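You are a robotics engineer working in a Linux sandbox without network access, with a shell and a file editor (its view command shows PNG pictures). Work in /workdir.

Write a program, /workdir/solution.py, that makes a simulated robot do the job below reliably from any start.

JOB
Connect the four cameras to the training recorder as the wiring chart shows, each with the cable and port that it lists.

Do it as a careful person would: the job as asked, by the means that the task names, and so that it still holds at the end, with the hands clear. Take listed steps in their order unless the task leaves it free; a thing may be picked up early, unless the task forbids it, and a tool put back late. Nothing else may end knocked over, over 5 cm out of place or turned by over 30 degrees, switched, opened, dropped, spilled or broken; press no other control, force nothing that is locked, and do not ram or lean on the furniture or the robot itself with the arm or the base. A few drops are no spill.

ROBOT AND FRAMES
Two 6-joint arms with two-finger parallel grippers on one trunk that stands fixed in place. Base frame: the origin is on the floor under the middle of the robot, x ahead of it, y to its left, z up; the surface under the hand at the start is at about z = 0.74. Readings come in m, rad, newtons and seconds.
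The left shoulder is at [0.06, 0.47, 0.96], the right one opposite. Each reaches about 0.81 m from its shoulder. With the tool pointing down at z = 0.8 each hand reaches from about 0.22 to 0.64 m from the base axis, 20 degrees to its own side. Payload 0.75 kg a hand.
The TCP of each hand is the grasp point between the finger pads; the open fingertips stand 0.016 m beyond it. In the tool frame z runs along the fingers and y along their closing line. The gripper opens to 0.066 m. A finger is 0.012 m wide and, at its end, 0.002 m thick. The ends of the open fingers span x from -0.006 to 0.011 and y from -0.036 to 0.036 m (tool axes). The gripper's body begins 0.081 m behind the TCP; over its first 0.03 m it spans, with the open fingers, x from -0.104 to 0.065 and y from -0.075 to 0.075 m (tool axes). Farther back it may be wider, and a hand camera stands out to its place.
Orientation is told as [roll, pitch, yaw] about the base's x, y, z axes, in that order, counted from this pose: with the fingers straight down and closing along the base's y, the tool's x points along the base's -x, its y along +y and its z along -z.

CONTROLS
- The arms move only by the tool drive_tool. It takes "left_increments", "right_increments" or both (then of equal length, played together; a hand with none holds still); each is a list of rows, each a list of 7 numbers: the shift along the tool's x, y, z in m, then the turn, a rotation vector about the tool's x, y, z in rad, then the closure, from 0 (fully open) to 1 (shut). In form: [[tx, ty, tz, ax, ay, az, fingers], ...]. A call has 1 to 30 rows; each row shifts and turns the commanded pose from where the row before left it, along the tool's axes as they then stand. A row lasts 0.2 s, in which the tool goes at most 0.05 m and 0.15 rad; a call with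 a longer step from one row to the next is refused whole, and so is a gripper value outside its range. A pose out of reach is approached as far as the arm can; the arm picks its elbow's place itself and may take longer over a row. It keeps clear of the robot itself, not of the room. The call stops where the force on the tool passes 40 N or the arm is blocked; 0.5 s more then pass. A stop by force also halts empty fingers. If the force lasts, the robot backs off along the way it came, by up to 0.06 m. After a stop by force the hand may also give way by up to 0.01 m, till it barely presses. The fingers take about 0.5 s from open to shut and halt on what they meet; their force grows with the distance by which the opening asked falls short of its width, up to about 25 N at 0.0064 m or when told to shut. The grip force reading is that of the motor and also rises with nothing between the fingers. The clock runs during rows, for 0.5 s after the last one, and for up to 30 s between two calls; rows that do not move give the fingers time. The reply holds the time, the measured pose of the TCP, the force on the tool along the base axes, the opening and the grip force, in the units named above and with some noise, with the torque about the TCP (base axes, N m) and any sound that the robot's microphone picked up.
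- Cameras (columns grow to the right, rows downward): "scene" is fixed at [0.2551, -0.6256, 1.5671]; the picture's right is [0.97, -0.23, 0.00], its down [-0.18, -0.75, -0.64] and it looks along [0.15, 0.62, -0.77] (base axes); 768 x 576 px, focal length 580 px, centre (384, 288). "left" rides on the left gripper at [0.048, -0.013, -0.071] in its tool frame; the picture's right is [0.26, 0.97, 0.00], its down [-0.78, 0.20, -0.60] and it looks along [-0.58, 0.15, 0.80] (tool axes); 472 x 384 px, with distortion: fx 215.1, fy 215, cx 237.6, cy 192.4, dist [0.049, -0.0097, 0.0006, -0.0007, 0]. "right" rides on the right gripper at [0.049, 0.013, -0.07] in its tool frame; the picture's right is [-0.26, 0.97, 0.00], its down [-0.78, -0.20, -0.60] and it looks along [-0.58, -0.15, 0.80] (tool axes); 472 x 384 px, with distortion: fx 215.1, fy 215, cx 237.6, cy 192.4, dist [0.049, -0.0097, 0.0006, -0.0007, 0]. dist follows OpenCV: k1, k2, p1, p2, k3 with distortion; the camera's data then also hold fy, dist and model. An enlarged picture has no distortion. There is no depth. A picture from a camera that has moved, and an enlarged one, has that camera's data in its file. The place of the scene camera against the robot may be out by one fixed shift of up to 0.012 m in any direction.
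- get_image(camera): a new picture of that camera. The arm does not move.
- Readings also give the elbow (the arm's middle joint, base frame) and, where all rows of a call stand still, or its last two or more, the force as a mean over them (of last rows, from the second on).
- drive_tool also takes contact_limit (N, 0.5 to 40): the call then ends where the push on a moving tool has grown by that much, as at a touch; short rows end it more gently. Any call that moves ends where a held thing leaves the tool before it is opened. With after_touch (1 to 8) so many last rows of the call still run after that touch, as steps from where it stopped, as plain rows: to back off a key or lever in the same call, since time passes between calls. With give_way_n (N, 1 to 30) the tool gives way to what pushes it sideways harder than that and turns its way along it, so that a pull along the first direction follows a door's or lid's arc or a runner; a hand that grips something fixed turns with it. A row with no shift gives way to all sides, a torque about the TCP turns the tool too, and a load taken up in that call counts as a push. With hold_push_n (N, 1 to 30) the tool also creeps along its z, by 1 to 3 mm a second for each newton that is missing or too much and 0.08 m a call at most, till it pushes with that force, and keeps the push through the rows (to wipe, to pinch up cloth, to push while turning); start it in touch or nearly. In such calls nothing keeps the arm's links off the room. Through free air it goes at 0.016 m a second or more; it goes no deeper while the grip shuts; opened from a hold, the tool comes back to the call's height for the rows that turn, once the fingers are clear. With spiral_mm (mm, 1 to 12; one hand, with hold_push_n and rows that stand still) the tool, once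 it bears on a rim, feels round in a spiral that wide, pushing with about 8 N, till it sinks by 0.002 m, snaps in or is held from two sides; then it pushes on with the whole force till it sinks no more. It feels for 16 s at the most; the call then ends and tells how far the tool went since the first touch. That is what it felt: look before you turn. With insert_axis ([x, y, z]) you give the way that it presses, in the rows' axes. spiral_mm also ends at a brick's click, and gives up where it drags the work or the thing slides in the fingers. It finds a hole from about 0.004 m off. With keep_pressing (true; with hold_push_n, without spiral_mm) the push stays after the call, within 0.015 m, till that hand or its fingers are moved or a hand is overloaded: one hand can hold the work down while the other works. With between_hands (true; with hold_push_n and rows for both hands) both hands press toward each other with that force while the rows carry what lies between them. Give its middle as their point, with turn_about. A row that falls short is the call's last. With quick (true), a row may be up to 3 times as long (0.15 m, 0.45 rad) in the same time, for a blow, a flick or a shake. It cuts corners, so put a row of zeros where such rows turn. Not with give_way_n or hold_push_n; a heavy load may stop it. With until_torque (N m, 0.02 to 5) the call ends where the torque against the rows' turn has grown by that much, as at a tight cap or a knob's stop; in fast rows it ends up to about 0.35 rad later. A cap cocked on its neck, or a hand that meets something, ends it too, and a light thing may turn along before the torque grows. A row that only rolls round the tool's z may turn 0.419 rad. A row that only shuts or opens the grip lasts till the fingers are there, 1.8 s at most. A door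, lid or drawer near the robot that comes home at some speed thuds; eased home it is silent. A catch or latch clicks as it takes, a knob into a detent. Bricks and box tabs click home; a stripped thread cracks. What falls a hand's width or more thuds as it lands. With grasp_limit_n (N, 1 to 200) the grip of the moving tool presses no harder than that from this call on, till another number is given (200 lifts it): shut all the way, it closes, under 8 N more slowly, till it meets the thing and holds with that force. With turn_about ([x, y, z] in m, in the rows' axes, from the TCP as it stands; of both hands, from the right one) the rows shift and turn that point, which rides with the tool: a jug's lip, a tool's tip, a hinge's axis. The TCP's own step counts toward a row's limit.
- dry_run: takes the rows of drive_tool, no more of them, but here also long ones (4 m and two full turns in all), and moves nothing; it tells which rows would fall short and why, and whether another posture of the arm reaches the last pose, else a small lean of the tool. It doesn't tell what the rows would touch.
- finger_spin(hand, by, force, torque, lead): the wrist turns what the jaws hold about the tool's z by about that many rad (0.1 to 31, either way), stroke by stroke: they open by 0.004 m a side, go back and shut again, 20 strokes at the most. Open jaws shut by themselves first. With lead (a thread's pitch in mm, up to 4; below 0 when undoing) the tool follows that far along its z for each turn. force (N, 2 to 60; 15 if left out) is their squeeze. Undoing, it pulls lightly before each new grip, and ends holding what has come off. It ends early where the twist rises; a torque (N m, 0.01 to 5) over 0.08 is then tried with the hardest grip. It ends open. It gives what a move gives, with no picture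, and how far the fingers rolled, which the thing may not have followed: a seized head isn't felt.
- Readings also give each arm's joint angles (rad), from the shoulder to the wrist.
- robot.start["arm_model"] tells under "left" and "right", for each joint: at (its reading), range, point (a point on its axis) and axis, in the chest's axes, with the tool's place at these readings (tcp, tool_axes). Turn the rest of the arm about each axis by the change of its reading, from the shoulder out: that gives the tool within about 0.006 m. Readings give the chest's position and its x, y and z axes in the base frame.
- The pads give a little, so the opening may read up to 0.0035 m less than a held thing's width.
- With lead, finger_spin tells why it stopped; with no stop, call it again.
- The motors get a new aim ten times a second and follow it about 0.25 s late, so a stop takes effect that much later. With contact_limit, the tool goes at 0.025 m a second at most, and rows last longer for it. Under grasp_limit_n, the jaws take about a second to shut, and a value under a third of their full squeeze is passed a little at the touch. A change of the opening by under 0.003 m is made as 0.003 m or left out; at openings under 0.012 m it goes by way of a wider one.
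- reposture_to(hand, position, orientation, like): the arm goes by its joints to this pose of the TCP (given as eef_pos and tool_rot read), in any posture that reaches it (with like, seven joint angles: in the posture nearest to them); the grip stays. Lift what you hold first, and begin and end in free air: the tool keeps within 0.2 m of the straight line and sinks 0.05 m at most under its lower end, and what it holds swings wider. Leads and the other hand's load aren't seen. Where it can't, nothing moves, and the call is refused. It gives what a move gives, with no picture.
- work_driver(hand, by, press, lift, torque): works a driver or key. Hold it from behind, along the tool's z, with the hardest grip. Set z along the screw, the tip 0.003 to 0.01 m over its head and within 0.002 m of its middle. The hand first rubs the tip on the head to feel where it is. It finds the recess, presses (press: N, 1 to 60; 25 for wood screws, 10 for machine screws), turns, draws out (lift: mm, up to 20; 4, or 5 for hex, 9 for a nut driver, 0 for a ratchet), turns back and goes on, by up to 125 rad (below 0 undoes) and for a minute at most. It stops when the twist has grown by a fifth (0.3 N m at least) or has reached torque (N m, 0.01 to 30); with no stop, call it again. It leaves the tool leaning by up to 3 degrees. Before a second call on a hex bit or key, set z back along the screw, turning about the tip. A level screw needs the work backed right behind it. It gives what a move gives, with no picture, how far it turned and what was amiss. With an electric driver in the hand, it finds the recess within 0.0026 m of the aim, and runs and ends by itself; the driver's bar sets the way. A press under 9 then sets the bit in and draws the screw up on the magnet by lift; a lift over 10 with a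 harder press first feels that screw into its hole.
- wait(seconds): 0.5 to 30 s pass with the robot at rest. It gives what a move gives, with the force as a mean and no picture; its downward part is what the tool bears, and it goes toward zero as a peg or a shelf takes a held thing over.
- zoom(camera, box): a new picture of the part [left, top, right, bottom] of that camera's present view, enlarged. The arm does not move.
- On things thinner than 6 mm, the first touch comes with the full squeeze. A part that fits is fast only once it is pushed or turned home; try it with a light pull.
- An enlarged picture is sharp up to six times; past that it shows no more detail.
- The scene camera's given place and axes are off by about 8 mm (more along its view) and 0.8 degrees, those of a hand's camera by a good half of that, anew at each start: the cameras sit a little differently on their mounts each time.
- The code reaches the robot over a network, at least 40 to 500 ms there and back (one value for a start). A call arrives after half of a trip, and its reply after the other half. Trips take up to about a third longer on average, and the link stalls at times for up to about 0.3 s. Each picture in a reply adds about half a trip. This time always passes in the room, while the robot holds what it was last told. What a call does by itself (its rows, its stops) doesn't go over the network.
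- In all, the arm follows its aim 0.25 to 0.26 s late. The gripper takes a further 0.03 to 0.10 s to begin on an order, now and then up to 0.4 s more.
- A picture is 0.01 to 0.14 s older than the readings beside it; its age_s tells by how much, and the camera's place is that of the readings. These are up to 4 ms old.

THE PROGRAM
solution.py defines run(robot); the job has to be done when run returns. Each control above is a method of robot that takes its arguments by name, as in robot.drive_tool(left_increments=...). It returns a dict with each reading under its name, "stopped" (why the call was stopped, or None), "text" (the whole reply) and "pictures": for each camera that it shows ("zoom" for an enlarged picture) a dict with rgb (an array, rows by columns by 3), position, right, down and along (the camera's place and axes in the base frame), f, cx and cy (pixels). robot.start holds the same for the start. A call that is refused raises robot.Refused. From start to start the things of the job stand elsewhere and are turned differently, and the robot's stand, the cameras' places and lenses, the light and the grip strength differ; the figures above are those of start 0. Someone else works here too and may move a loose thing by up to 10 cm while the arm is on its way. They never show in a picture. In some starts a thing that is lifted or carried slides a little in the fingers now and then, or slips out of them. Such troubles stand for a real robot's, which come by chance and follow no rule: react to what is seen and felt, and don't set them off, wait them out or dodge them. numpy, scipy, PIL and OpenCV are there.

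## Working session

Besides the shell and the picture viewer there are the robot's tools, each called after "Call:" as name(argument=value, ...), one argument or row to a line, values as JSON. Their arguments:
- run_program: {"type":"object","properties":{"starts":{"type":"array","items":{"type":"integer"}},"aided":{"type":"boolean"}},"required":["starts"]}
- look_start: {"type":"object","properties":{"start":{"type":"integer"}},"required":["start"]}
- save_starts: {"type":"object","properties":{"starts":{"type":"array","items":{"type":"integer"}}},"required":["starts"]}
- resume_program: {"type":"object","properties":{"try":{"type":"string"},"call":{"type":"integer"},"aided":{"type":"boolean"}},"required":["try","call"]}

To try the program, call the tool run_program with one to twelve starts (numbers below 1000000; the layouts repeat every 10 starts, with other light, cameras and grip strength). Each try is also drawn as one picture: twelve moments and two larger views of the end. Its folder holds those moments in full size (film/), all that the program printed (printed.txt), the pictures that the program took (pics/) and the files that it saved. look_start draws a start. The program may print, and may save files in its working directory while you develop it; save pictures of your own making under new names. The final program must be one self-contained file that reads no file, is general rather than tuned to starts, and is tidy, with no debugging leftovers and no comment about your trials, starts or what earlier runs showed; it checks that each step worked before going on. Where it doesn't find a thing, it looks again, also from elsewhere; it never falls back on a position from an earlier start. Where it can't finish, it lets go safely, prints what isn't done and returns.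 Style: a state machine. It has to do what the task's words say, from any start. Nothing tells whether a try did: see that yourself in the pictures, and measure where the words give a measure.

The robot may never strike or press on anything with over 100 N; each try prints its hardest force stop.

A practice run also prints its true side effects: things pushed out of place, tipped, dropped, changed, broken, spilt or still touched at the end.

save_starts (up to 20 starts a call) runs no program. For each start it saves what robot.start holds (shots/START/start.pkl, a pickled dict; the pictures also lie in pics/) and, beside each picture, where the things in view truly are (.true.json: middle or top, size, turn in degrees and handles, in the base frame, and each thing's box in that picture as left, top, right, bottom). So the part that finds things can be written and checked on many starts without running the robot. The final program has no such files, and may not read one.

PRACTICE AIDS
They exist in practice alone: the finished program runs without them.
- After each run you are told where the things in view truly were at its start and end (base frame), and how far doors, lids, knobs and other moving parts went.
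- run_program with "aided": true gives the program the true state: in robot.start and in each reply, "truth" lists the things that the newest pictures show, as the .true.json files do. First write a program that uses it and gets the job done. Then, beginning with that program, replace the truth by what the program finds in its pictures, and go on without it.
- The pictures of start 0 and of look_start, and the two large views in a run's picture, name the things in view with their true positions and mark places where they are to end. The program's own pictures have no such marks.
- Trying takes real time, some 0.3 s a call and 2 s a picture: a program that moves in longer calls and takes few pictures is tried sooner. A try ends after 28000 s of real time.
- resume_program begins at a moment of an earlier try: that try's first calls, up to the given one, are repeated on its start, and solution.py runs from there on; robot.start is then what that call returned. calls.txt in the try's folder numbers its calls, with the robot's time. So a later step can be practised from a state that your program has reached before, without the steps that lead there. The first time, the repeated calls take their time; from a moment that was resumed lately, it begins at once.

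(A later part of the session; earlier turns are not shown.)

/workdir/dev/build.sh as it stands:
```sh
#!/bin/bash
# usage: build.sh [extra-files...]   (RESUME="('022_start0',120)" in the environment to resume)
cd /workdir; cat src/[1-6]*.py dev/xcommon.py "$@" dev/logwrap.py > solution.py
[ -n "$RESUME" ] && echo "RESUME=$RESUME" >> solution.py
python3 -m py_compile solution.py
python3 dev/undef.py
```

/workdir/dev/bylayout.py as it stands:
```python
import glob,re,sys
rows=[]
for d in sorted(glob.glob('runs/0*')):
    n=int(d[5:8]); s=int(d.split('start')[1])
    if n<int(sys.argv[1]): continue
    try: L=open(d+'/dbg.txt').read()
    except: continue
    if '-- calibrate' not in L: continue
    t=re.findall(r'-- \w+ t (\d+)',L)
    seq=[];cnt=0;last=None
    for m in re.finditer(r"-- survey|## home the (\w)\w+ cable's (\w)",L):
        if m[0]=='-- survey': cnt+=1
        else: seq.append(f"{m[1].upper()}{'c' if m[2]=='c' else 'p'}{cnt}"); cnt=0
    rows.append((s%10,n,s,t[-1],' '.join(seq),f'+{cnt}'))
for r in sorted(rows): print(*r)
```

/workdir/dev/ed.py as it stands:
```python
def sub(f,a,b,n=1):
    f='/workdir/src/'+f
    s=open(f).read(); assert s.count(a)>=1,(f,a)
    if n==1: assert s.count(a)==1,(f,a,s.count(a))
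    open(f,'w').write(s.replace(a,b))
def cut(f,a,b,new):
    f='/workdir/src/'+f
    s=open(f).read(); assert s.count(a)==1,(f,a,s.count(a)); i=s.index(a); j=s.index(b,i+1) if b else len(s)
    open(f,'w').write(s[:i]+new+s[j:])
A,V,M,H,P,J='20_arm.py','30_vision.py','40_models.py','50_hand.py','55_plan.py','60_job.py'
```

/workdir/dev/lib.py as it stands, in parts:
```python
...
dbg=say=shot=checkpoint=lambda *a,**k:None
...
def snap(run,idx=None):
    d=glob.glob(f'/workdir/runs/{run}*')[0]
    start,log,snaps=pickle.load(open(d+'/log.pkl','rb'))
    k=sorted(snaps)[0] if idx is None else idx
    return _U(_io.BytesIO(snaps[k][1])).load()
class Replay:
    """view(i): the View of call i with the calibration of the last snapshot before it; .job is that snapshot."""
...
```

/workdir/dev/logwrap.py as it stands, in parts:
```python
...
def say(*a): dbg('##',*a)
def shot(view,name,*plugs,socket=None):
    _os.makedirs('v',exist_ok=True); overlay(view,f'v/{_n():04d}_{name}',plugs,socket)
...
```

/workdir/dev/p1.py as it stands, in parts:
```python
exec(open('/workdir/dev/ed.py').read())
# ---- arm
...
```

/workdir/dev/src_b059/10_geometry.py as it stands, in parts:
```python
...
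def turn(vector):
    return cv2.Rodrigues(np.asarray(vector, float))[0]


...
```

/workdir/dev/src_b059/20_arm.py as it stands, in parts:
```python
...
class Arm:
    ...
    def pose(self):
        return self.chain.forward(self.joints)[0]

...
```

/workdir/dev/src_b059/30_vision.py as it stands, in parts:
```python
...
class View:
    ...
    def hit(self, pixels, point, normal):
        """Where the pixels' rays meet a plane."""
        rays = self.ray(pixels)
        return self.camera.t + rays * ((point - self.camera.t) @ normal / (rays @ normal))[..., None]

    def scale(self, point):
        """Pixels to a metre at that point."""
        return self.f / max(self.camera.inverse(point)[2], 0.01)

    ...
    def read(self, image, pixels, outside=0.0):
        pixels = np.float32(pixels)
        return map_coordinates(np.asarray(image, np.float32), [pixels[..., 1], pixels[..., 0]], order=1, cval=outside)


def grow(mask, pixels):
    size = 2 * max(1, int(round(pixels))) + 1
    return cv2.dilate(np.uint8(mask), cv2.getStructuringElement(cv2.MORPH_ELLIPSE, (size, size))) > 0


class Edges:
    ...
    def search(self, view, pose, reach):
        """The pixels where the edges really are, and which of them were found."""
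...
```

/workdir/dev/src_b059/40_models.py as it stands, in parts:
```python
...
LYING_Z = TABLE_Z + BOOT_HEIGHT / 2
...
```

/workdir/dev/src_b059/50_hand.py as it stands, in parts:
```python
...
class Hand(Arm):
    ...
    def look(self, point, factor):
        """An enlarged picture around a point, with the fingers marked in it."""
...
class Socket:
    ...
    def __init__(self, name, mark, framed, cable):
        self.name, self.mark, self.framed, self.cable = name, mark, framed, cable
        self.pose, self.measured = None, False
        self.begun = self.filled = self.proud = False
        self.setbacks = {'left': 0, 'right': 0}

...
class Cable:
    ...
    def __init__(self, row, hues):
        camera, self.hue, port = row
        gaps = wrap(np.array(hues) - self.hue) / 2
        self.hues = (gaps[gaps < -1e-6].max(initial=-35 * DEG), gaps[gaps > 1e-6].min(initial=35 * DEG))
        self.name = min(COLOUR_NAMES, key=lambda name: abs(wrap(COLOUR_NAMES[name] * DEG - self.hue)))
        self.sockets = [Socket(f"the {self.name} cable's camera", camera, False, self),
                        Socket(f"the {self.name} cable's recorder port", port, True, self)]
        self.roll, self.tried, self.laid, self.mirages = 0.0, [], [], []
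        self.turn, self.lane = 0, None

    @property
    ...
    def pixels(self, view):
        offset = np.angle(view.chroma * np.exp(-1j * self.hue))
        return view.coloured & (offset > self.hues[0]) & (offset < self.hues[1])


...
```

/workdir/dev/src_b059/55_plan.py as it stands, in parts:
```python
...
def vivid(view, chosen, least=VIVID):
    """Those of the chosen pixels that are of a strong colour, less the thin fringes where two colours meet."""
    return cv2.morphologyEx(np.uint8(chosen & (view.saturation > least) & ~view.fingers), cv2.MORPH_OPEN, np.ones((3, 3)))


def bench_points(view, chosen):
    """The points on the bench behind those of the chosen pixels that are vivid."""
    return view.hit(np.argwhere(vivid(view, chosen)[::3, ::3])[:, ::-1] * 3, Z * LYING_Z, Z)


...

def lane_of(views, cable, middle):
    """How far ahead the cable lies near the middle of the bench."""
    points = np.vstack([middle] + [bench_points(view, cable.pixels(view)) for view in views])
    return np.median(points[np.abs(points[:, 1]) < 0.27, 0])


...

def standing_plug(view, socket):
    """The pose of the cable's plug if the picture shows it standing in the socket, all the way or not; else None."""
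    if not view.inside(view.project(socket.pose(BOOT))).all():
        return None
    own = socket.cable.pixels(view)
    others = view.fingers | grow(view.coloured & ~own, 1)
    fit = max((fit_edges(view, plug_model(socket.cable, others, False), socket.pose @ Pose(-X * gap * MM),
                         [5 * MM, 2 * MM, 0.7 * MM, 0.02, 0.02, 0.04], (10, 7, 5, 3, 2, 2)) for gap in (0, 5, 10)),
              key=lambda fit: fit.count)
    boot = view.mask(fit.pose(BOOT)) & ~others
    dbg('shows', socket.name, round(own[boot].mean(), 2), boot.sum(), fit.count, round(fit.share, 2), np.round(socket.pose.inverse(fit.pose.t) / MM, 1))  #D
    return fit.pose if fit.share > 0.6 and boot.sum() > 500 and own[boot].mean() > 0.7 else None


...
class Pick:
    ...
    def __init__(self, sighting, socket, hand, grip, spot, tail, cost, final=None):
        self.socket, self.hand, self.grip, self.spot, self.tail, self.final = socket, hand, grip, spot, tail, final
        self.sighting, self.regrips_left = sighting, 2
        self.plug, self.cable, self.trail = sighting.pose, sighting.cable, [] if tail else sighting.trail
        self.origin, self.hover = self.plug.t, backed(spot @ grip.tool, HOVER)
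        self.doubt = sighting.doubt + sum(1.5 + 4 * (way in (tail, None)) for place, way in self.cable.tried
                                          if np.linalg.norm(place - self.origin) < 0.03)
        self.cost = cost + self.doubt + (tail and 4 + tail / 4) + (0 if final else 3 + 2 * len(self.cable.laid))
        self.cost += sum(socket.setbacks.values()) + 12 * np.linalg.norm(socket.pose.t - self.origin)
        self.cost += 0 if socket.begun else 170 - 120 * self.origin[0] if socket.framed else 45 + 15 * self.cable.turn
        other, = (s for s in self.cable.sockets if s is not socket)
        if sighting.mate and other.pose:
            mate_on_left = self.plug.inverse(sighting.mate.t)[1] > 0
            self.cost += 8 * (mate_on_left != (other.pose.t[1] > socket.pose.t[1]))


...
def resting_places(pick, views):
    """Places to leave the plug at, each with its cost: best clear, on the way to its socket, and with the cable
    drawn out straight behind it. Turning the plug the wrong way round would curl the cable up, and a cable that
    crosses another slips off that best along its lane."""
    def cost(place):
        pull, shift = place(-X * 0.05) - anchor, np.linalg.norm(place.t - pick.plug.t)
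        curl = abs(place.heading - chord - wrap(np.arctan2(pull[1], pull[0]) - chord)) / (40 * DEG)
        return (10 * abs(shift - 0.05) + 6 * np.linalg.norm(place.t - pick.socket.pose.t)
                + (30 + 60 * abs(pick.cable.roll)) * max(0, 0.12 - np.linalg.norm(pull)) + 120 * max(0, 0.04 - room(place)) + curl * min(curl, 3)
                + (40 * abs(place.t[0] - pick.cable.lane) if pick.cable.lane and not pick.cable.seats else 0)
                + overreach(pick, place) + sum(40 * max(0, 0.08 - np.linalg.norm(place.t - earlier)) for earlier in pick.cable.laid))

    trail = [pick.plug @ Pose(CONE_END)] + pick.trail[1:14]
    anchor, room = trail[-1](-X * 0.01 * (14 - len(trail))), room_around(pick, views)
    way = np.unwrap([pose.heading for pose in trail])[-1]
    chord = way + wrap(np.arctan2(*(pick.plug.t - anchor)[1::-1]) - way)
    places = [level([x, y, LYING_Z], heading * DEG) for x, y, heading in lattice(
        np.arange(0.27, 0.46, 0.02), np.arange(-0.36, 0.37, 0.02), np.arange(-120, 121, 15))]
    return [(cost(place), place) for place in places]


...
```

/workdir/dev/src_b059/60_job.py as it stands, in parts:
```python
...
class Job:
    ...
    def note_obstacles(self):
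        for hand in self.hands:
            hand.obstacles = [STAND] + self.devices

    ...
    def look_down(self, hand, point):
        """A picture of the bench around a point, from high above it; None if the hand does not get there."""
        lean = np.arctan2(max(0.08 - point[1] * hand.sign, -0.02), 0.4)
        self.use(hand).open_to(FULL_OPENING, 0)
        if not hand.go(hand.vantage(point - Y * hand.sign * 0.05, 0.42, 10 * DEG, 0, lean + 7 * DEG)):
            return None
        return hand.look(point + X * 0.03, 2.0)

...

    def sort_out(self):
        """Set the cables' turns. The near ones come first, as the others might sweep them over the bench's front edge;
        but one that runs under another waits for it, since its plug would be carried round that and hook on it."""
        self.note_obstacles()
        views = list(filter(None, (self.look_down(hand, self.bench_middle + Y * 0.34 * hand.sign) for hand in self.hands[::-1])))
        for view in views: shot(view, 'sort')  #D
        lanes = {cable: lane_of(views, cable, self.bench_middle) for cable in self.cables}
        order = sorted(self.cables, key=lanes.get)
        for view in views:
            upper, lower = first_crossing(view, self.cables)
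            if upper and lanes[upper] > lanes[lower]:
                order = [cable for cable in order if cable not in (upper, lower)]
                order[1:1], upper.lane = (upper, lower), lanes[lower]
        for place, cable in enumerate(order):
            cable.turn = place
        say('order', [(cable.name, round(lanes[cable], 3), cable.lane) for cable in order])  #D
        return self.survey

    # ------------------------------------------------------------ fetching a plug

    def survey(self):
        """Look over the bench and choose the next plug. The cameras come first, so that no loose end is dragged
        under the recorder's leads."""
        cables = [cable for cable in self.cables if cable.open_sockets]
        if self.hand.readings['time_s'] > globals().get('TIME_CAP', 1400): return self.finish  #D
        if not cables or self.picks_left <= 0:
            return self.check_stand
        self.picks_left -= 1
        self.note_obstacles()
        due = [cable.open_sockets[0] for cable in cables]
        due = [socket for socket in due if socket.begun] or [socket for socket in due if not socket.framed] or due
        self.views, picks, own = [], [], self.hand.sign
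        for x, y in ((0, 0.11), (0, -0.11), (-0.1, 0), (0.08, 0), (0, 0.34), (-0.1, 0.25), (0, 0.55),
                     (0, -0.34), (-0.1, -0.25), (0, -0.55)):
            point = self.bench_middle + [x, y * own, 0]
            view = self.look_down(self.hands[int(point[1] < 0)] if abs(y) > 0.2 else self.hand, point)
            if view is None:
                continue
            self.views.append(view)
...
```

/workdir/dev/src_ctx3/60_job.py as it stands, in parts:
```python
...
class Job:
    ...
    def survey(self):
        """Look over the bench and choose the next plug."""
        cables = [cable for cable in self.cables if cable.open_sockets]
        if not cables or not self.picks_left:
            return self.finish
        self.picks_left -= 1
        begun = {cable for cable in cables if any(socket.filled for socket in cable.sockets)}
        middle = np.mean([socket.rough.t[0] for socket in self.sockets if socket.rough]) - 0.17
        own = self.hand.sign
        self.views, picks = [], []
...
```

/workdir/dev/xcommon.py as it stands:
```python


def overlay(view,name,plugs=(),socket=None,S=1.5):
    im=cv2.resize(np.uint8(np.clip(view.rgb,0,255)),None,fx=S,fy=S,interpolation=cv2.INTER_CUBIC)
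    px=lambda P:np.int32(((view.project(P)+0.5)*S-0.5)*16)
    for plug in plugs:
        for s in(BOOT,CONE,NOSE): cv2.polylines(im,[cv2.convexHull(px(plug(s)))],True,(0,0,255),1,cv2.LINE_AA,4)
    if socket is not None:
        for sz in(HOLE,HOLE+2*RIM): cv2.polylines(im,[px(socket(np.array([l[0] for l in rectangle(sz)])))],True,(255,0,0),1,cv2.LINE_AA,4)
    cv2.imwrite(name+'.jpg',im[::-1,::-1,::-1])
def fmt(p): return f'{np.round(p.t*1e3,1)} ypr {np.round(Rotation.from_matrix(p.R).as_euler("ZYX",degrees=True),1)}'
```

View /tmp/m.png

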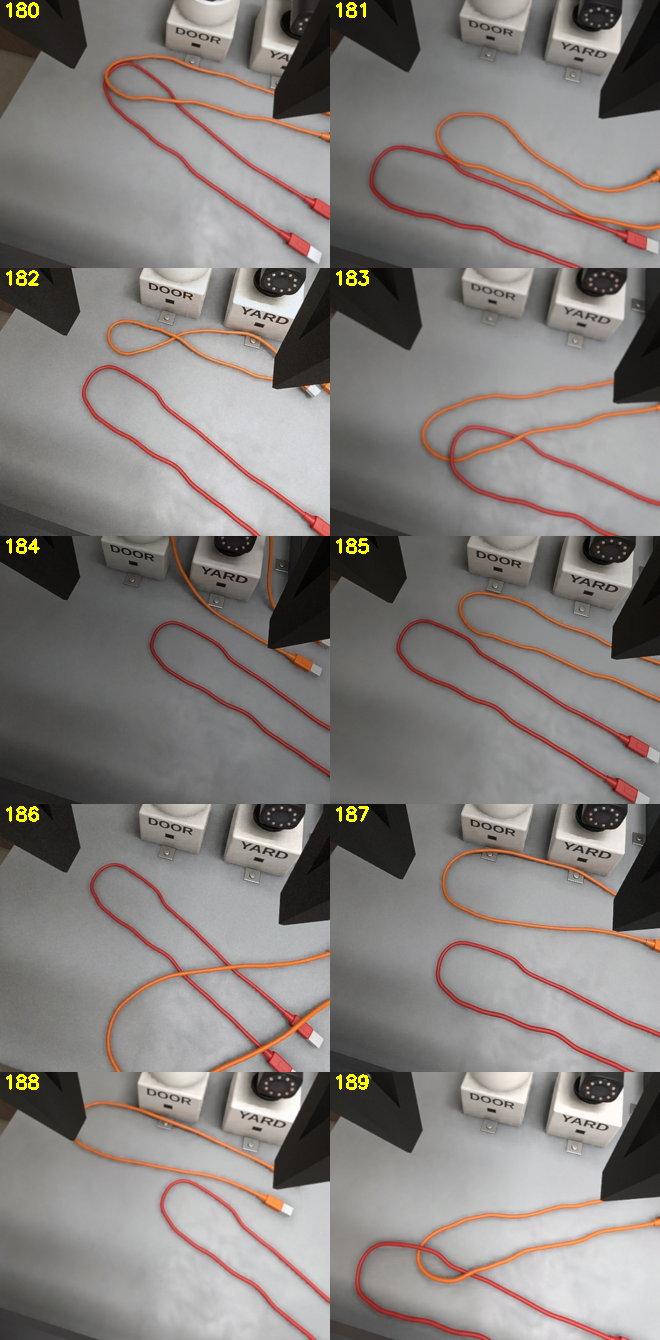

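```bash
cd /workdir; cat > /tmp/e.py <<'E'
exec(open('/workdir/dev/ed.py').read())
cut(P,"def lane_of(","def standing_plug(",'''def crossings(view, cables):
    """The pairs of an upper and a lower cable that cross; the upper one cuts the lower one's picture in pieces."""
    pairs = set()
    for upper, lower in permutations(cables, 2):
        count, labels = cv2.connectedComponents(vivid(view, lower.pixels(view)))
        pieces, above = [np.argwhere(labels == k) for k in range(1, count)], grow(upper.pixels(view), 2)
        for one, other in combinations([piece for piece in pieces if len(piece) > 40], 2):
            gaps, nearest = cKDTree(one).query(other)
            row, column = (other[gaps.argmin()] + one[nearest[gaps.argmin()]]) // 2
            point = view.hit([column, row], Z * LYING_Z, Z)
            if gaps.min() < 0.055 * view.scale(point) and above[row, column]:
                dbg('over', upper.name, lower.name, np.round(point[:2], 3), round(gaps.min()))  #D
                pairs.add((upper, lower))
    return pairs


def in_turn(views, cables):
    """The sockets in the order in which to serve them. A cable begins with the socket on the side where it lies.
    Those that stay on their side are made fast first, and at both ends if they are hooked into one that is
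    drawn across the bench; but one that merely lies under such a cable waits for it."""
    pairs = set().union(*(crossings(view, cables) for view in views))
    sides = {cable: np.median(np.vstack([np.zeros(3)] + [bench_points(view, cable.pixels(view)) for view in views])[:, 1])
             for cable in cables}
    for cable in cables:
        cable.sockets.sort(key=lambda socket: -sides[cable] * socket.pose.t[1] if socket.pose else np.inf)
    drawn = sorted((cable for cable in cables if cable.sockets[0].framed), key=lambda cable: abs(sides[cable]))
    staying = [cable for cable in cables if cable not in drawn]
    order = [cable.sockets[0] for cable in staying if all((other, cable) not in pairs or (cable, other) in pairs for other in drawn)]
    if VARIANT == 1: order += [socket.cable.sockets[1] for socket in order]  #D
    for cable in drawn:
        order += [socket for other in staying if (other, cable) in pairs for socket in other.sockets] + cable.sockets
        order += [other.sockets[0] for other in staying if (cable, other) in pairs]
    dbg('sides', {cable.name: round(side, 3) for cable, side in sides.items()})  #D
    return list(dict.fromkeys(order + [cable.sockets[1] for cable in staying]))


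''')
sub(P,"0 if socket.begun else 170 - 120 * self.origin[0] if socket.framed else 45 + 15 * self.cable.turn","0 if socket.begun else 45 + 20 * socket.turn")
sub(P,"""    drawn out straight behind it. Turning the plug the wrong way round would curl the cable up, and a cable that
    crosses another slips off that best along its lane.\"\"\"""","""    drawn out straight behind it. Turning the plug the wrong way round would curl the cable up.\"\"\"""")
sub(P,"""                + (40 * abs(place.t[0] - pick.cable.lane) if pick.cable.lane and not pick.cable.seats else 0)
""","")
sub(H,"        self.turn, self.lane = 0, None\n","")
sub(H,"self.pose, self.measured = None, False","self.pose, self.measured, self.turn = None, False, 0")
cut(J,"    def sort_out(self):","    # ------------------------------------------------------------ fetching",'''    def sort_out(self):
        """See how the cables lie, and give each socket its turn."""
        self.note_obstacles()
        views = list(filter(None, (self.look_down(hand, self.bench_middle + Y * 0.34 * hand.sign) for hand in self.hands[::-1])))
        for k, view in enumerate(views): shot(view, f'sort{k}')  #D
        for place, socket in enumerate(in_turn(views, self.cables)):
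            socket.turn = place
        say('order', VARIANT, [s.cable.name[0].upper() + 'cp'[s.framed] for s in sorted(self.sockets, key=lambda s: s.turn)])  #D
        return self.survey

''')
sub(J,'''        """Look over the bench and choose the next plug. The cameras come first, so that no loose end is dragged
        under the recorder's leads."""''','''        """Look over the bench and choose the next plug."""''')
sub(J,"or [socket for socket in due if not socket.framed] or due","or [min(due, key=lambda socket: socket.turn)]")
E
python3 /tmp/e.py; cat > dev/cap.py <<'E'
TIME_CAP=1400
import os,re
_m=re.search(r'start(\d+)',os.getcwd()); VARIANT=(int(_m[1])//1000 if _m else 0)
E
dev/build.sh dev/cap.py; cat > /tmp/t.py <<'E'
exec(open('/workdir/dev/lib.py').read())
import re
for s in range(180,190):
    R=Replay(f'059_start{s}'); n=[n for n,t in R.lines if t.startswith('## order')][0]
    idx=[i for i in range(n-8,n+1) if R.log[i-1][0]=='zoom'][-2:]
    job=snap(f'059_start{s}'); vs=[]
    for i in idx:
        rd=job.hand.readings
        for e in R.log[:i]:
            if e[0]!='zoom': rd.update(e[3])
        R.e=R.log[i-1]; h=[h for h in job.hands if h.side==R.e[2]['camera']][0]; h.robot=R; vs.append(h.look(np.array([.4,0,.75]),2))
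    for VARIANT in (0,1): print(s,VARIANT,' '.join(k.cable.name[0].upper()+'cp'[k.framed] for k in in_turn(vs,job.cables)))
E
python3 /tmp/t.py
```

```text
180 0 Pc Gp Gc Op Oc Rc Pp Rp
180 1 Pc Pp Gp Gc Op Oc Rc Rp
181 0 Pc Rc Pp Gp Gc Op Oc Rp
181 1 Pc Rc Pp Rp Gp Gc Op Oc
182 0 Rc Gp Gc Pc Op Oc Rp Pp
182 1 Rc Rp Gp Gc Pc Op Oc Pp
183 0 Pc Rc Pp Gp Gc Rp Op Oc
183 1 Pc Rc Pp Rp Gp Gc Op Oc
184 0 Pc Rc Op Oc Pp Gp Gc Rp
184 1 Pc Rc Pp Rp Op Oc Gp Gc
185 0 Pc Rc Gp Gc Op Oc Pp Rp
185 1 Pc Rc Pp Rp Gp Gc Op Oc
186 0 Pc Op Oc Rc Gp Gc Pp Rp
186 1 Pc Pp Op Oc Rc Gp Gc Rp
187 0 Rc Pc Gp Gc Op Oc Rp Pp
187 1 Rc Pc Rp Pp Gp Gc Op Oc
188 0 Rc Pc Gp Gc Op Oc Rp Pp
188 1 Rc Pc Rp Pp Gp Gc Op Oc
189 0 Pc Rc Gp Gc Rp Op Oc Pp
189 1 Pc Rc Pp Rp Gp Gc Op Oc
```

Call:
run_program(
  starts=[200,201,202,203,204,205,206,207,208,209,211,219],
)

```text
start 200: the program ran to its end; ended at 1046 s after 664 calls; force stops 0; side effects: none; picture: runs/060_start200/film.png
truly, at the start (base frame, m): red network cable middle [0.344, 0.314, 0.743]; red plug middle [0.255, 0.158, 0.745], turned 163.0 degrees; red plug middle [0.299, 0.13, 0.745], turned 163.0 degrees; green network cable middle [0.372, -0.231, 0.743]; green plug middle [0.349, -0.048, 0.745], turned -2.0 degrees; green plug middle [0.397, -0.049, 0.745], turned -2.0 degrees; orange network cable middle [0.412, 0.3, 0.745]; orange plug middle [0.391, 0.109, 0.745], turned 179.0 degrees; orange plug middle [0.431, 0.128, 0.745], turned 174.0 degrees; purple network cable middle [0.288, -0.235, 0.743]; purple plug middle [0.254, -0.055, 0.745], turned 4.0 degrees; purple plug middle [0.302, -0.051, 0.745], turned 4.0 degrees
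truly, at the end (base frame, m): red network cable middle [0.303, 0.137, 0.757]; red plug middle [0.457, -0.058, 0.772], turned -90.0 degrees; red plug middle [0.457, 0.33, 0.772], turned -89.0 degrees; green network cable middle [0.287, 0.148, 0.752]; green plug middle [0.457, 0.195, 0.772], turned -90.0 degrees; green plug middle [0.457, 0.014, 0.772], turned -89.0 degrees; orange network cable middle [0.416, -0.102, 0.772]; orange plug middle [0.457, -0.094, 0.772], turned -90.0 degrees; orange plug middle [0.457, -0.275, 0.772], turned -91.0 degrees; purple network cable middle [0.346, -0.241, 0.753]; purple plug middle [0.457, -0.022, 0.772], turned 91.0 degrees; purple plug middle [0.456, -0.409, 0.772], turned -91.0 degrees

start 201: the program ran to its end; ended at 1207 s after 740 calls; force stops 1, the hardest at 40 N; side effects: none; picture: runs/060_start201/film.png
truly, at the start (base frame, m): red network cable middle [0.252, 0.33, 0.743]; red plug middle [0.213, 0.15, 0.745], turned 175.0 degrees; red plug middle [0.26, 0.146, 0.745], turned 175.0 degrees; green network cable middle [0.324, -0.177, 0.744]; green plug middle [0.292, 0.003, 0.745], turned 5.0 degrees; green plug middle [0.34, 0.008, 0.745], turned 2.0 degrees; orange network cable middle [0.307, 0.268, 0.743]; orange plug middle [0.305, 0.084, 0.745], turned -146.0 degrees; orange plug middle [0.345, 0.11, 0.745], turned -146.0 degrees; purple network cable middle [0.266, -0.307, 0.744]; purple plug middle [0.208, -0.122, 0.745], turned 12.0 degrees; purple plug middle [0.242, -0.141, 0.745], turned 23.0 degrees
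truly, at the end (base frame, m): red network cable middle [0.304, 0.183, 0.755]; red plug middle [0.457, -0.008, 0.772], turned -90.0 degrees; red plug middle [0.457, 0.38, 0.772], turned -89.0 degrees; green network cable middle [0.382, 0.128, 0.768]; green plug middle [0.456, 0.065, 0.772], turned 88.0 degrees; green plug middle [0.457, 0.244, 0.772], turned 92.0 degrees; orange network cable middle [0.288, -0.091, 0.752]; orange plug middle [0.457, -0.225, 0.772], turned -90.0 degrees; orange plug middle [0.457, -0.044, 0.772], turned -90.0 degrees; purple network cable middle [0.389, -0.099, 0.762]; purple plug middle [0.457, 0.028, 0.771], turned -90.0 degrees; purple plug middle [0.457, -0.359, 0.772], turned -92.0 degrees; teal t-shirt middle [0.321, -0.736, 0.786], its own corners (two of the hem, then the upper outer ends) [[0.364, -0.638, 0.742], [0.345, -0.67, 0.741], [0.281, -0.64, 0.771], [0.296, -0.64, 0.744]], the middle of its top edge [0.3, -0.795, 0.819], 12% lying open

start 202: the program ran to its end; ended at 970 s after 523 calls; force stops 3, the hardest at 40 N; side effects: none; picture: runs/060_start202/film.png
truly, at the start (base frame, m): red network cable middle [0.287, 0.318, 0.743]; red plug middle [0.202, 0.155, 0.745], turned 160.0 degrees; red plug middle [0.247, 0.139, 0.745], turned 160.0 degrees; green network cable middle [0.392, -0.261, 0.745]; green plug middle [0.335, -0.089, 0.745], turned 15.0 degrees; green plug middle [0.381, -0.077, 0.745], turned 15.0 degrees; orange network cable middle [0.422, 0.315, 0.745]; orange plug middle [0.409, 0.171, 0.753], turned 142.0 degrees; orange plug middle [0.411, 0.126, 0.746], turned 153.0 degrees; purple network cable middle [0.323, -0.303, 0.743]; purple plug middle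 [0.206, -0.161, 0.745], turned 32.0 degrees; purple plug middle [0.246, -0.135, 0.745], turned 32.0 degrees
truly, at the end (base frame, m): red network cable middle [0.304, 0.186, 0.755]; red plug middle [0.457, 0.38, 0.772], turned -89.0 degrees; green network cable middle [0.32, 0.148, 0.749]; green plug middle [0.457, 0.245, 0.772], turned -91.0 degrees; green plug middle [0.457, 0.064, 0.772], turned -89.0 degrees; orange network cable middle [0.419, -0.063, 0.756]; orange plug middle [0.457, -0.225, 0.772], turned -90.0 degrees; orange plug middle [0.456, -0.044, 0.772], turned -91.0 degrees; purple network cable middle [0.303, -0.166, 0.755]; purple plug middle [0.457, -0.36, 0.772], turned -91.0 degrees

start 203: the program ran to its end; ended at 1467 s after 922 calls; force stops 11, the hardest at 110 N; side effects: none; picture: runs/060_start203/film.png
truly, at the start (base frame, m): red network cable middle [0.259, 0.229, 0.744]; red plug middle [0.221, 0.048, 0.745], turned 176.0 degrees; red plug middle [0.269, 0.046, 0.745], turned 177.0 degrees; green network cable middle [0.324, -0.207, 0.744]; green plug middle [0.359, -0.03, 0.745], turned -15.0 degrees; green plug middle [0.395, -0.035, 0.745], turned -19.0 degrees; orange network cable middle [0.335, 0.279, 0.744]; orange plug middle [0.394, 0.105, 0.745], turned -156.0 degrees; orange plug middle [0.437, 0.125, 0.745], turned -153.0 degrees; purple network cable middle [0.236, -0.256, 0.744]; purple plug middle [0.196, -0.071, 0.745], turned 8.0 degrees; purple plug middle [0.241, -0.078, 0.745], turned 7.0 degrees
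truly, at the end (base frame, m): red network cable middle [0.35, 0.125, 0.76]; red plug middle [0.457, -0.008, 0.772], turned -90.0 degrees; red plug middle [0.456, 0.38, 0.772], turned -88.0 degrees; green network cable middle [0.348, 0.067, 0.757]; green plug middle [0.457, 0.064, 0.772], turned -90.0 degrees; green plug middle [0.456, 0.245, 0.772], turned -89.0 degrees; orange network cable middle [0.27, -0.103, 0.761]; orange plug middle [0.183, -0.165, 0.747], turned -31.0 degrees; orange plug middle [0.181, -0.21, 0.764], turned -137.0 degrees; purple network cable middle [0.337, -0.126, 0.758]; purple plug middle [0.457, 0.028, 0.772], turned -88.0 degrees; purple plug middle [0.457, -0.359, 0.772], turned -92.0 degrees; teal t-shirt middle [0.321, -0.736, 0.786], its own corners (two of the hem, then the upper outer ends) [[0.364, -0.638, 0.742], [0.346, -0.67, 0.741], [0.281, -0.639, 0.771], [0.296, -0.64, 0.744]], the middle of its top edge [0.3, -0.795, 0.819], 12% lying open
Not done: the orange cable's camera is not connected.
Not done: the orange cable's recorder port is not connected.

start 204: the program ran to its end; ended at 1069 s after 587 calls; force stops 0; side effects: none; picture: runs/060_start204/film.png
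truly, at the start (base frame, m): red network cable middle [0.334, 0.234, 0.743]; red plug middle [0.247, 0.072, 0.745], turned 160.0 degrees; red plug middle [0.292, 0.055, 0.745], turned 160.0 degrees; green network cable middle [0.375, -0.237, 0.744]; green plug middle [0.406, -0.057, 0.745], turned -16.0 degrees; green plug middle [0.454, -0.069, 0.745], turned -18.0 degrees; orange network cable middle [0.483, 0.288, 0.805]; orange plug middle [0.391, 0.163, 0.746], turned 162.0 degrees; orange plug middle [0.436, 0.148, 0.746], turned 161.0 degrees; purple network cable middle [0.281, -0.269, 0.744]; purple plug middle [0.239, -0.085, 0.745], turned 7.0 degrees; purple plug middle [0.283, -0.091, 0.745], turned 5.0 degrees
truly, at the end (base frame, m): red network cable middle [0.307, 0.241, 0.751]; red plug middle [0.457, 0.042, 0.772], turned -90.0 degrees; red plug middle [0.457, 0.43, 0.772], turned -89.0 degrees; green network cable middle [0.358, 0.157, 0.755]; green plug middle [0.457, 0.295, 0.772], turned -90.0 degrees; green plug middle [0.457, 0.115, 0.772], turned -92.0 degrees; orange network cable middle [0.312, -0.15, 0.756]; orange plug middle [0.457, -0.175, 0.772], turned -89.0 degrees; orange plug middle [0.456, 0.005, 0.772], turned -88.0 degrees; purple network cable middle [0.405, -0.089, 0.759]; purple plug middle [0.457, -0.31, 0.772], turned -91.0 degrees; purple plug middle [0.457, 0.078, 0.772], turned -90.0 degrees; teal t-shirt middle [0.321, -0.686, 0.786], its own corners (two of the hem, then the upper outer ends) [[0.364, -0.588, 0.742], [0.345, -0.62, 0.741], [0.281, -0.59, 0.771], [0.296, -0.59, 0.744]], the middle of its top edge [0.3, -0.745, 0.819], 12% lying open

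start 205: the program ran to its end; ended at 841 s after 557 calls; force stops 5, the hardest at 40 N; side effects: none; picture: runs/060_start205/film.png
truly, at the start (base frame, m): red network cable middle [0.364, 0.34, 0.743]; red plug middle [0.297, 0.169, 0.745], turned 166.0 degrees; red plug middle [0.343, 0.158, 0.745], turned 166.0 degrees; green network cable middle [0.456, -0.222, 0.743]; green plug middle [0.439, -0.038, 0.745], turned -3.0 degrees; green plug middle [0.487, -0.041, 0.745], turned -3.0 degrees; orange network cable middle [0.447, 0.273, 0.743]; orange plug middle [0.401, 0.095, 0.745], turned 173.0 degrees; orange plug middle [0.448, 0.089, 0.745], turned 173.0 degrees; purple network cable middle [0.325, -0.27, 0.743]; purple plug middle [0.35, -0.088, 0.745], turned -15.0 degrees; purple plug middle [0.397, -0.101, 0.745], turned -16.0 degrees
truly, at the end (base frame, m): red network cable middle [0.354, 0.186, 0.755]; red plug middle [0.507, -0.008, 0.772], turned -90.0 degrees; red plug middle [0.507, 0.38, 0.772], turned -89.0 degrees; green network cable middle [0.376, 0.079, 0.754]; green plug middle [0.506, 0.064, 0.772], turned -90.0 degrees; green plug middle [0.507, 0.245, 0.772], turned -88.0 degrees; orange network cable middle [0.329, -0.128, 0.753]; orange plug middle [0.507, -0.225, 0.772], turned -90.0 degrees; orange plug middle [0.507, -0.044, 0.772], turned -89.0 degrees; purple network cable middle [0.354, -0.168, 0.753]; purple plug middle [0.507, 0.028, 0.772], turned -89.0 degrees; purple plug middle [0.507, -0.36, 0.772], turned -90.0 degrees

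start 206: the program ran to its end; ended at 1000 s after 641 calls; force stops 3, the hardest at 52 N; side effects: none; picture: runs/060_start206/film.png
truly, at the start (base frame, m): red network cable middle [0.382, 0.337, 0.743]; red plug middle [0.28, 0.184, 0.745], turned 154.0 degrees; red plug middle [0.323, 0.163, 0.745], turned 154.0 degrees; green network cable middle [0.448, -0.232, 0.743]; green plug middle [0.385, -0.072, 0.745], turned 33.0 degrees; green plug middle [0.425, -0.046, 0.745], turned 33.0 degrees; orange network cable middle [0.316, 0.252, 0.746]; orange plug middle [0.392, 0.086, 0.745], turned -147.0 degrees; orange plug middle [0.432, 0.112, 0.745], turned -147.0 degrees; purple network cable middle [0.271, -0.175, 0.743]; purple plug middle [0.306, 0.006, 0.745], turned -18.0 degrees; purple plug middle [0.351, -0.009, 0.745], turned -18.0 degrees
truly, at the end (base frame, m): red network cable middle [0.353, 0.185, 0.755]; red plug middle [0.507, -0.008, 0.772], turned -90.0 degrees; red plug middle [0.507, 0.38, 0.772], turned -89.0 degrees; green network cable middle [0.382, 0.08, 0.754]; green plug middle [0.507, 0.064, 0.772], turned -91.0 degrees; green plug middle [0.507, 0.245, 0.772], turned -89.0 degrees; orange network cable middle [0.355, -0.096, 0.755]; orange plug middle [0.506, -0.043, 0.772], turned -92.0 degrees; orange plug middle [0.507, -0.224, 0.772], turned -91.0 degrees; purple network cable middle [0.354, -0.164, 0.753]; purple plug middle [0.507, 0.028, 0.772], turned -89.0 degrees; purple plug middle [0.507, -0.359, 0.772], turned -91.0 degrees

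start 207: the program ran to its end; ended at 939 s after 543 calls; force stops 0; side effects: none; picture: runs/060_start207/film.png
truly, at the start (base frame, m): red network cable middle [0.272, 0.256, 0.743]; red plug middle [0.222, 0.079, 0.745], turned 172.0 degrees; red plug middle [0.27, 0.072, 0.745], turned 172.0 degrees; green network cable middle [0.429, -0.196, 0.743]; green plug middle [0.393, -0.043, 0.745], turned 38.0 degrees; green plug middle [0.431, -0.013, 0.745], turned 38.0 degrees; orange network cable middle [0.412, 0.297, 0.744]; orange plug middle [0.38, 0.119, 0.745], turned 175.0 degrees; orange plug middle [0.428, 0.115, 0.745], turned 175.0 degrees; purple network cable middle [0.259, -0.359, 0.743]; purple plug middle [0.232, -0.177, 0.745], turned 1.0 degrees; purple plug middle [0.28, -0.176, 0.745], turned 1.0 degrees
truly, at the end (base frame, m): red network cable middle [0.303, 0.186, 0.755]; red plug middle [0.457, -0.008, 0.772], turned -90.0 degrees; red plug middle [0.457, 0.38, 0.772], turned -89.0 degrees; green network cable middle [0.293, 0.137, 0.754]; green plug middle [0.457, 0.064, 0.772], turned -89.0 degrees; green plug middle [0.457, 0.245, 0.772], turned -89.0 degrees; orange network cable middle [0.317, -0.053, 0.753]; orange plug middle [0.457, -0.225, 0.772], turned -91.0 degrees; orange plug middle [0.457, -0.044, 0.772], turned -91.0 degrees; purple network cable middle [0.303, -0.166, 0.753]; purple plug middle [0.457, 0.028, 0.772], turned -90.0 degrees; purple plug middle [0.456, -0.36, 0.772], turned -91.0 degrees

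start 208: the program ran to its end; ended at 867 s after 516 calls; force stops 2, the hardest at 40 N; side effects: none; picture: runs/060_start208/film.png
truly, at the start (base frame, m): red network cable middle [0.294, 0.218, 0.743]; red plug middle [0.194, 0.064, 0.745], turned 155.0 degrees; red plug middle [0.237, 0.043, 0.745], turned 155.0 degrees; green network cable middle [0.336, -0.179, 0.743]; green plug middle [0.314, 0.004, 0.745], turned -1.0 degrees; green plug middle [0.362, 0.003, 0.745], turned -1.0 degrees; orange network cable middle [0.419, 0.376, 0.744]; orange plug middle [0.373, 0.203, 0.745], turned 164.0 degrees; orange plug middle [0.419, 0.189, 0.745], turned 164.0 degrees; purple network cable middle [0.249, -0.245, 0.743]; purple plug middle [0.253, -0.061, 0.745], turned -9.0 degrees; purple plug middle [0.3, -0.068, 0.745], turned -9.0 degrees
truly, at the end (base frame, m): red network cable middle [0.303, 0.187, 0.753]; red plug middle [0.456, -0.008, 0.772], turned -91.0 degrees; red plug middle [0.457, 0.38, 0.772], turned -89.0 degrees; green network cable middle [0.286, 0.117, 0.752]; green plug middle [0.457, 0.245, 0.772], turned -89.0 degrees; green plug middle [0.457, 0.064, 0.772], turned -89.0 degrees; orange network cable middle [0.292, -0.081, 0.754]; orange plug middle [0.457, -0.225, 0.772], turned -91.0 degrees; orange plug middle [0.457, -0.043, 0.772], turned -92.0 degrees; purple network cable middle [0.303, -0.166, 0.753]; purple plug middle [0.457, 0.028, 0.772], turned -90.0 degrees; purple plug middle [0.457, -0.36, 0.772], turned -91.0 degrees

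start 209: the program ran to its end; ended at 1459 s after 811 calls; force stops 5, the hardest at 40 N; side effects: cw purple cable a is still touched; cw purple cable is still touched; picture: runs/060_start209/film.png
truly, at the start (base frame, m): red network cable middle [0.222, 0.334, 0.744]; red plug middle [0.184, 0.15, 0.745], turned 177.0 degrees; red plug middle [0.227, 0.155, 0.745], turned 173.0 degrees; green network cable middle [0.388, -0.323, 0.743]; green plug middle [0.375, -0.149, 0.745], turned 12.0 degrees; green plug middle [0.422, -0.139, 0.745], turned 12.0 degrees; orange network cable middle [0.32, 0.281, 0.744]; orange plug middle [0.38, 0.107, 0.745], turned -156.0 degrees; orange plug middle [0.422, 0.128, 0.745], turned -152.0 degrees; purple network cable middle [0.282, -0.201, 0.743]; purple plug middle [0.291, -0.017, 0.745], turned -10.0 degrees; purple plug middle [0.338, -0.026, 0.745], turned -10.0 degrees
truly, at the end (base frame, m): red network cable middle [0.356, 0.127, 0.763]; red plug middle [0.457, -0.009, 0.772], turned -88.0 degrees; red plug middle [0.457, 0.379, 0.772], turned -88.0 degrees; green network cable middle [0.329, 0.061, 0.761]; green plug middle [0.457, 0.244, 0.772], turned -88.0 degrees; green plug middle [0.457, 0.063, 0.772], turned -88.0 degrees; orange network cable middle [0.371, -0.043, 0.765]; orange plug middle [0.457, -0.224, 0.772], turned 88.0 degrees; orange plug middle [0.457, -0.044, 0.772], turned -89.0 degrees; purple network cable middle [0.317, -0.019, 0.798]; purple plug middle [0.099, 0.032, 0.701], turned -137.0 degrees; purple plug middle [0.456, 0.027, 0.773], turned -87.0 degrees
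Not done: the purple cable's camera is not connected.

start 211: the program ran to its end; ended at 1037 s after 608 calls; force stops 2, the hardest at 40 N; side effects: none; picture: runs/060_start211/film.png
truly, at the start (base frame, m): red network cable middle [0.252, 0.33, 0.743]; red plug middle [0.213, 0.15, 0.745], turned 175.0 degrees; red plug middle [0.26, 0.146, 0.745], turned 175.0 degrees; green network cable middle [0.324, -0.177, 0.744]; green plug middle [0.292, 0.003, 0.745], turned 5.0 degrees; green plug middle [0.34, 0.008, 0.745], turned 2.0 degrees; orange network cable middle [0.307, 0.268, 0.743]; orange plug middle [0.305, 0.084, 0.745], turned -146.0 degrees; orange plug middle [0.345, 0.11, 0.745], turned -146.0 degrees; purple network cable middle [0.266, -0.307, 0.744]; purple plug middle [0.208, -0.122, 0.745], turned 12.0 degrees; purple plug middle [0.242, -0.141, 0.745], turned 23.0 degrees
truly, at the end (base frame, m): red network cable middle [0.304, 0.185, 0.755]; red plug middle [0.457, -0.008, 0.772], turned -90.0 degrees; red plug middle [0.457, 0.38, 0.772], turned -89.0 degrees; green network cable middle [0.332, 0.079, 0.757]; green plug middle [0.457, 0.244, 0.772], turned 92.0 degrees; green plug middle [0.457, 0.064, 0.772], turned 88.0 degrees; orange network cable middle [0.324, -0.043, 0.758]; orange plug middle [0.456, -0.225, 0.772], turned -91.0 degrees; orange plug middle [0.457, -0.044, 0.772], turned -89.0 degrees; purple network cable middle [0.304, -0.156, 0.751]; purple plug middle [0.456, 0.028, 0.772], turned -91.0 degrees; purple plug middle [0.457, -0.359, 0.772], turned -92.0 degrees; teal t-shirt middle [0.321, -0.736, 0.786], its own corners (two of the hem, then the upper outer ends) [[0.364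, -0.638, 0.742], [0.345, -0.67, 0.741], [0.281, -0.64, 0.771], [0.296, -0.64, 0.744]], the middle of its top edge [0.3, -0.795, 0.819], 12% lying open

start 219: the program ran to its end; ended at 1434 s after 793 calls; force stops 0; side effects: cw green cable is still touched; picture: runs/060_start219/film.png
truly, at the start (base frame, m): red network cable middle [0.222, 0.334, 0.744]; red plug middle [0.184, 0.15, 0.745], turned 177.0 degrees; red plug middle [0.227, 0.155, 0.745], turned 173.0 degrees; green network cable middle [0.388, -0.323, 0.743]; green plug middle [0.375, -0.149, 0.745], turned 12.0 degrees; green plug middle [0.422, -0.139, 0.745], turned 12.0 degrees; orange network cable middle [0.32, 0.281, 0.744]; orange plug middle [0.38, 0.107, 0.745], turned -156.0 degrees; orange plug middle [0.422, 0.128, 0.745], turned -152.0 degrees; purple network cable middle [0.282, -0.201, 0.743]; purple plug middle [0.291, -0.017, 0.745], turned -10.0 degrees; purple plug middle [0.338, -0.026, 0.745], turned -10.0 degrees
truly, at the end (base frame, m): red network cable middle [0.335, 0.159, 0.765]; red plug middle [0.457, -0.008, 0.772], turned -89.0 degrees; red plug middle [0.457, 0.379, 0.772], turned -88.0 degrees; green network cable middle [0.298, 0.099, 0.76]; green plug middle [0.457, 0.244, 0.772], turned -88.0 degrees; green plug middle [0.457, 0.063, 0.772], turned -88.0 degrees; orange network cable middle [0.35, 0.077, 0.757]; orange plug middle [0.247, -0.175, 0.747], turned 136.0 degrees; orange plug middle [0.517, 0.187, 0.75], turned -104.0 degrees; purple network cable middle [0.222, -0.28, 0.747]; purple plug middle [0.197, -0.023, 0.745], turned -1.0 degrees; purple plug middle [0.457, -0.36, 0.772], turned -90.0 degrees
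Not done: the purple cable's recorder port is not connected.
Not done: the orange cable's camera is not connected.
Not done: the orange cable's recorder port is not connected.
```

```bash
cd /workdir; python3 dev/bylayout.py 60; for s in 203 209 219; do python3 dev/brief.py 060_start$s | cut -c1-170; done
```

```text
0 60 200 1041 Pc2 Gp1 Gc1 Op2 Oc1 Rc1 Pp6 Rp3 +1
1 60 201 1203 Pc1 Rc1 Pp1 Gp4 Gc5 Op2 Oc4 Rp1 +1
1 60 211 1033 Pc1 Rc1 Pp1 Gp4 Gc2 Op2 Oc2 Rp2 +1
2 60 202 965 Rc1 Gp2 Gc1 Pc1 Op2 Oc2 Rp1 Pp2 +1
3 60 203 1462 Pc1 Rc1 Pp1 Gp2 Gc1 Rp1 Op3 Rp19 +1
4 60 204 1064 Rc1 Op1 Oc3 Gp2 Gc2 Pc1 Rp1 Pp2 +1
5 60 205 837 Pc1 Rc1 Gp2 Gc2 Op2 Oc2 Pp2 Rp1 +1
6 60 206 996 Pc1 Op2 Oc1 Rc1 Gp3 Gc3 Pp4 Rp1 +1
7 60 207 934 Pc1 Rc1 Gp2 Gc2 Op2 Oc2 Pp1 Rp1 +1
8 60 208 862 Rc1 Pc1 Gp2 Gc1 Op2 Oc2 Rp1 Pp2 +1
9 60 209 1457 Pc1 Rc1 Gp2 Gc1 Op4 Rp5 Oc2 Pp4 +3
9 60 219 1428 Pc1 Rc1 Gp2 Gc1 Rp7 +16
== 060_start203
 order 0 ['Pc','Rc','Pp','Gp','Gc','Rp','Op','Oc']
67 Pc R (21,0,9) d21 [.241 -.066] 96 g l e HOME
108 Rc L (21,0,0) d21 [.272 .039] -92 g l e HOME
147 Pp R (40,30,17) d40 [.217 -.131] 76 g l e HOME
187 Gp R (25,0,0) r [.39 -.045] 76 g l >(33.8.9.)
210 Gp L (25,-30,0) d25 [.355 -.003] 60 g l e HOME
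248 Gc L (25,0,0) d25 [.387 .14 ] 92 g l RG >(358.124.385.2) g l e HOME
305 Rp L (40,-30,-9) d40 [.235 .137] -76 g l e !stop HOME
347 tug Op L 9 (8,0,0) [.461 .205] -52. w.008 >(41.-12.-6.) !stop
366 tug Op L 3 (25,25,12) [.459 .213] -56. w.0038 >(31.-18.-9.)
390 Op R (25,0,0) d25 [.296 -.164] -104 g l e HOME
429 Oc L (32,-30,-9) r [.445 .251] 60 g l >(29.-16.-105.) !stop
453 tug Oc L 9 (8,0,0) [.442 .252] 52. w.0034 >(41.-12.-3.) !stop
473 Oc L (25,0,-17) r [.441 .163] 48 g l >(27.-10.-9.)
498 Oc R (25,15,-9) d25 [.295 -.093] -92
501 tug Oc R 3 (8,0,-12) [.294 -.089] -112. !route
510 tug Oc L 1 (8,0,0) [.295 -.091] -88. w.0068 >(27.-12.-12.)
530 tug Oc L 1 (8,0,0) [.355 -.104] -68. w.0015
546 Oc L (25,0,-17) r [.379 -.102] -56
550 Oc R (8,42,35) d25 [.374 -.097] -56 g l RG >(345.2-11.5-56.) l RG >(345.-111.4-56.) l >(31.-32.-12.)
589 Oc R (25,0,35) d25 [.368 -.296] -100 g l >(27.-28.-9.)
615 Oc R (21,0,-44) d21 [.336 -.262] 144
619 tug Oc R 15 (8,0,0) [.302 .029] 124. w.0023 >(43.-24.-75.)
641 Oc R (21,0,44) d21 [.2 -.159] 108
649 tug Oc R 1 (8,0,0) [.426 -.049] -4.
675 Oc R (21,0,44) d21 [.201 -.159] 128
678 tug Oc R 26 (8,0,0) [.207 -.161] -144. !route
704 tug Oc L 3 (8,0,0) [.426 -.049] 4. w.0
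724 tug Oc R 1 (8,0,0) [.328 -.089] -168.
750 tug Oc R 3 (8,-25,-12) [.388 -.084] -164. !stop w.0087 !stop >(27.-24.-105.) !stop !stop !stop !stop !stop !stop INSPECT unplugged Oc unplugged Op unplugged Rp
834 Rp R (40,0,0) d40 [.405 .06 ] 52 g l RG >(421.2-3.251.) !stop
856 Rp R (32,0,0) d32 [.395 .056] 44 g
862 tug Rp R 1 (8,0,0) [.393 .052] 4. w.0034 >(41.-4.3.)
882 Rp R (21,0,44) d21 [.425 -.011] 12
885 Rp R (32,0,0) d32 [.426 -.013] 10 g l e HOME
== 060_start209
 order 0 ['Pc','Rc','Gp','Gc','Rp','Op','Oc','Pp']
91 Pc R (21,0,0) d21 [.348 -.017] 80 g l e HOME
130 Rc L (21,-15,-17) d21 [.23 .147] -96 g l RG >(278.144.7-96.2) g l e HOME
184 Gp R (8,0,-9) r [.429 -.129] 104 g l >(35.8.9.)
210 Gp L (17,0,0) d17 [.343 .077] 108 g l e not home [1.9 -5.5 7.6] e HOME
264 Gc L (21,0,0) d21 [.299 .083] 104 g l e HOME
305 tug Rp L 3 (8,0,-36) [.196 .174] -92. !short
312 tug Rp L 3 (8,0,-36) [.195 .173] -92. !short
319 Op L (25,0,9) r [.401 .171] -72 g l >(39.-8.-75.)
344 Op R (21,30,9) d21 [.352 -. ] -84 g l e !stop !stop !stop HOME
410 tug Rp L 9 (8,0,-12) [.19 .25] -143.3 w.0042 >(27.30.-12.)
433 Rp L (40,-54,0) d40 [.2 .211] -108
436 Rp L (40,-15,-17) d40 [.204 .212] -108 g !short
448 Rp L (40,-42,0) d40 [.2 .211] -108 g !short
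460 tug Rp L 3 (25,-25,-12) [.2 .211] -116. w.0038 >(31.16.-9.)
483 Rp L (40,0,0) d40 [.251 .145] -112 g l e HOME
527 Oc R (32,-15,-17) d32 [.39 .142] 120
531 tug Oc L 3 (8,0,0) [.388 .24 ] 10. w.0046 >(27.6.105.)
554 Oc R (25,0,26) d25 [.406 -.126] -44 g l e HOME
610 tug Pp R 7 (8,0,0) [.185 -.365] 18. w.0038 >(27.-36.-12.)
631 Pp L (21,-15,0) d21 [.323 .099] 128
639 Pp L (25,0,0) d25 [.36 .02] 40 g l RG >(33.995.86.8) g l >(33.-14.-45.)
680 Pp L (25,0,-17) d25 [.322 -.132] -28 g l e not home [1.2 -15.1 5.2] e HOME INSPECT unplugged Pc
790 tug Pc R 5 (8,0,-12) [.185 -.015] -147.8 w.0023 >(33.-14.-105.) !stop !stop
== 060_start219
 order 0 ['Pc','Rc','Gp','Gc','Rp','Op','Oc','Pp']
91 Pc R (21,0,0) d21 [.352 -.02 ] 80 g l e HOME
129 Rc L (21,-15,-17) d21 [.234 .148] -96 g l e HOME
168 Gp R (-5,0,-9) r [.435 -.133] 100 g l >(35.8.9.)
192 Gp L (17,0,0) d17 [.344 .079] 108 g l e HOME
231 Gc L (21,0,0) d21 [.304 .078] 104 g l e HOME
268 tug Rp L 1 (8,0,-36) [.205 .2 ] -92. !short
283 tug Rp L 3 (8,0,-36) [.203 .197] -92. !short
298 tug Rp L 5 (8,0,-36) [.203 .2 ] -88. !short
323 tug Rp L 1 (25,0,12) [.19 .54] 132.3 w.0031 >(43.30..)
362 Rp L (40,0,0) d40 [.394 .367] 60
388 tug Rp L 12 (8,0,-12) [.18 .16] -117.9 w.0039 >(27.16.-105.)
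409 Rp L (40,-15,0) d40 [.252 .157] -104 g l e HOME
452 Op L (21,-15,-9) r [.456 .174] 80
465 tug Op L 9 (-30,0,12) [.466 .073] -76. w.0
500 tug Op L 1 (8,0,0) [.417 .252] -12. w.0034 >(35.-2.-45.)
520 Op L (40,0,0) d40 [.343 .268] 96
523 tug Op L 1 (8,0,0) [.339 .269] 104. w.0053 >(35.16.105.)
543 Op L (8,-15,44) d40 [.467 .142] -76
546 Op L (32,42,17) d32 [.467 .145] -79 g l RG >(393.10.2-79.4) g
572 Op L (8,0,0) d40 [.419 .118] -104 g l RG >(396.6121.3-73.2) g
597 tug Op L 12 (8,0,0) [.478 .175] -2.
627 tug Op L 3 (8,0,0) [.32 .06] -96.8 w.0025 >(27.-10.-105.)
649 Op R (25,0,-9) d25 [.408 .112] 60
652 tug Op R 5 (8,0,0) [.409 .114] 6. w.002 >(43.-20.-3.)
672 tug Op R 1 (8,0,0) [.374 -.225] -76. w.0034 >(33.-20.-75.)
692 tug Op R 1 (8,0,0) [.331 -.201] -72. w.0034 >(41.-10.-15.)
713 tug Op R 1 (8,0,0) [.41 -.1 ] -2. w.0031 >(35.-12.-3.)
735 tug Op R 1 (8,0,0) [.348 -.123] -36. w.0034 >(43.-6..)
755 tug Op R 1 (8,0,0) [.429 -.06 ] . w.0031 >(37.-26.-45.)
775 tug Op R 1 (8,0,0) [.339 -.236] -8. w.0036 >(27.-18.-105.)
```

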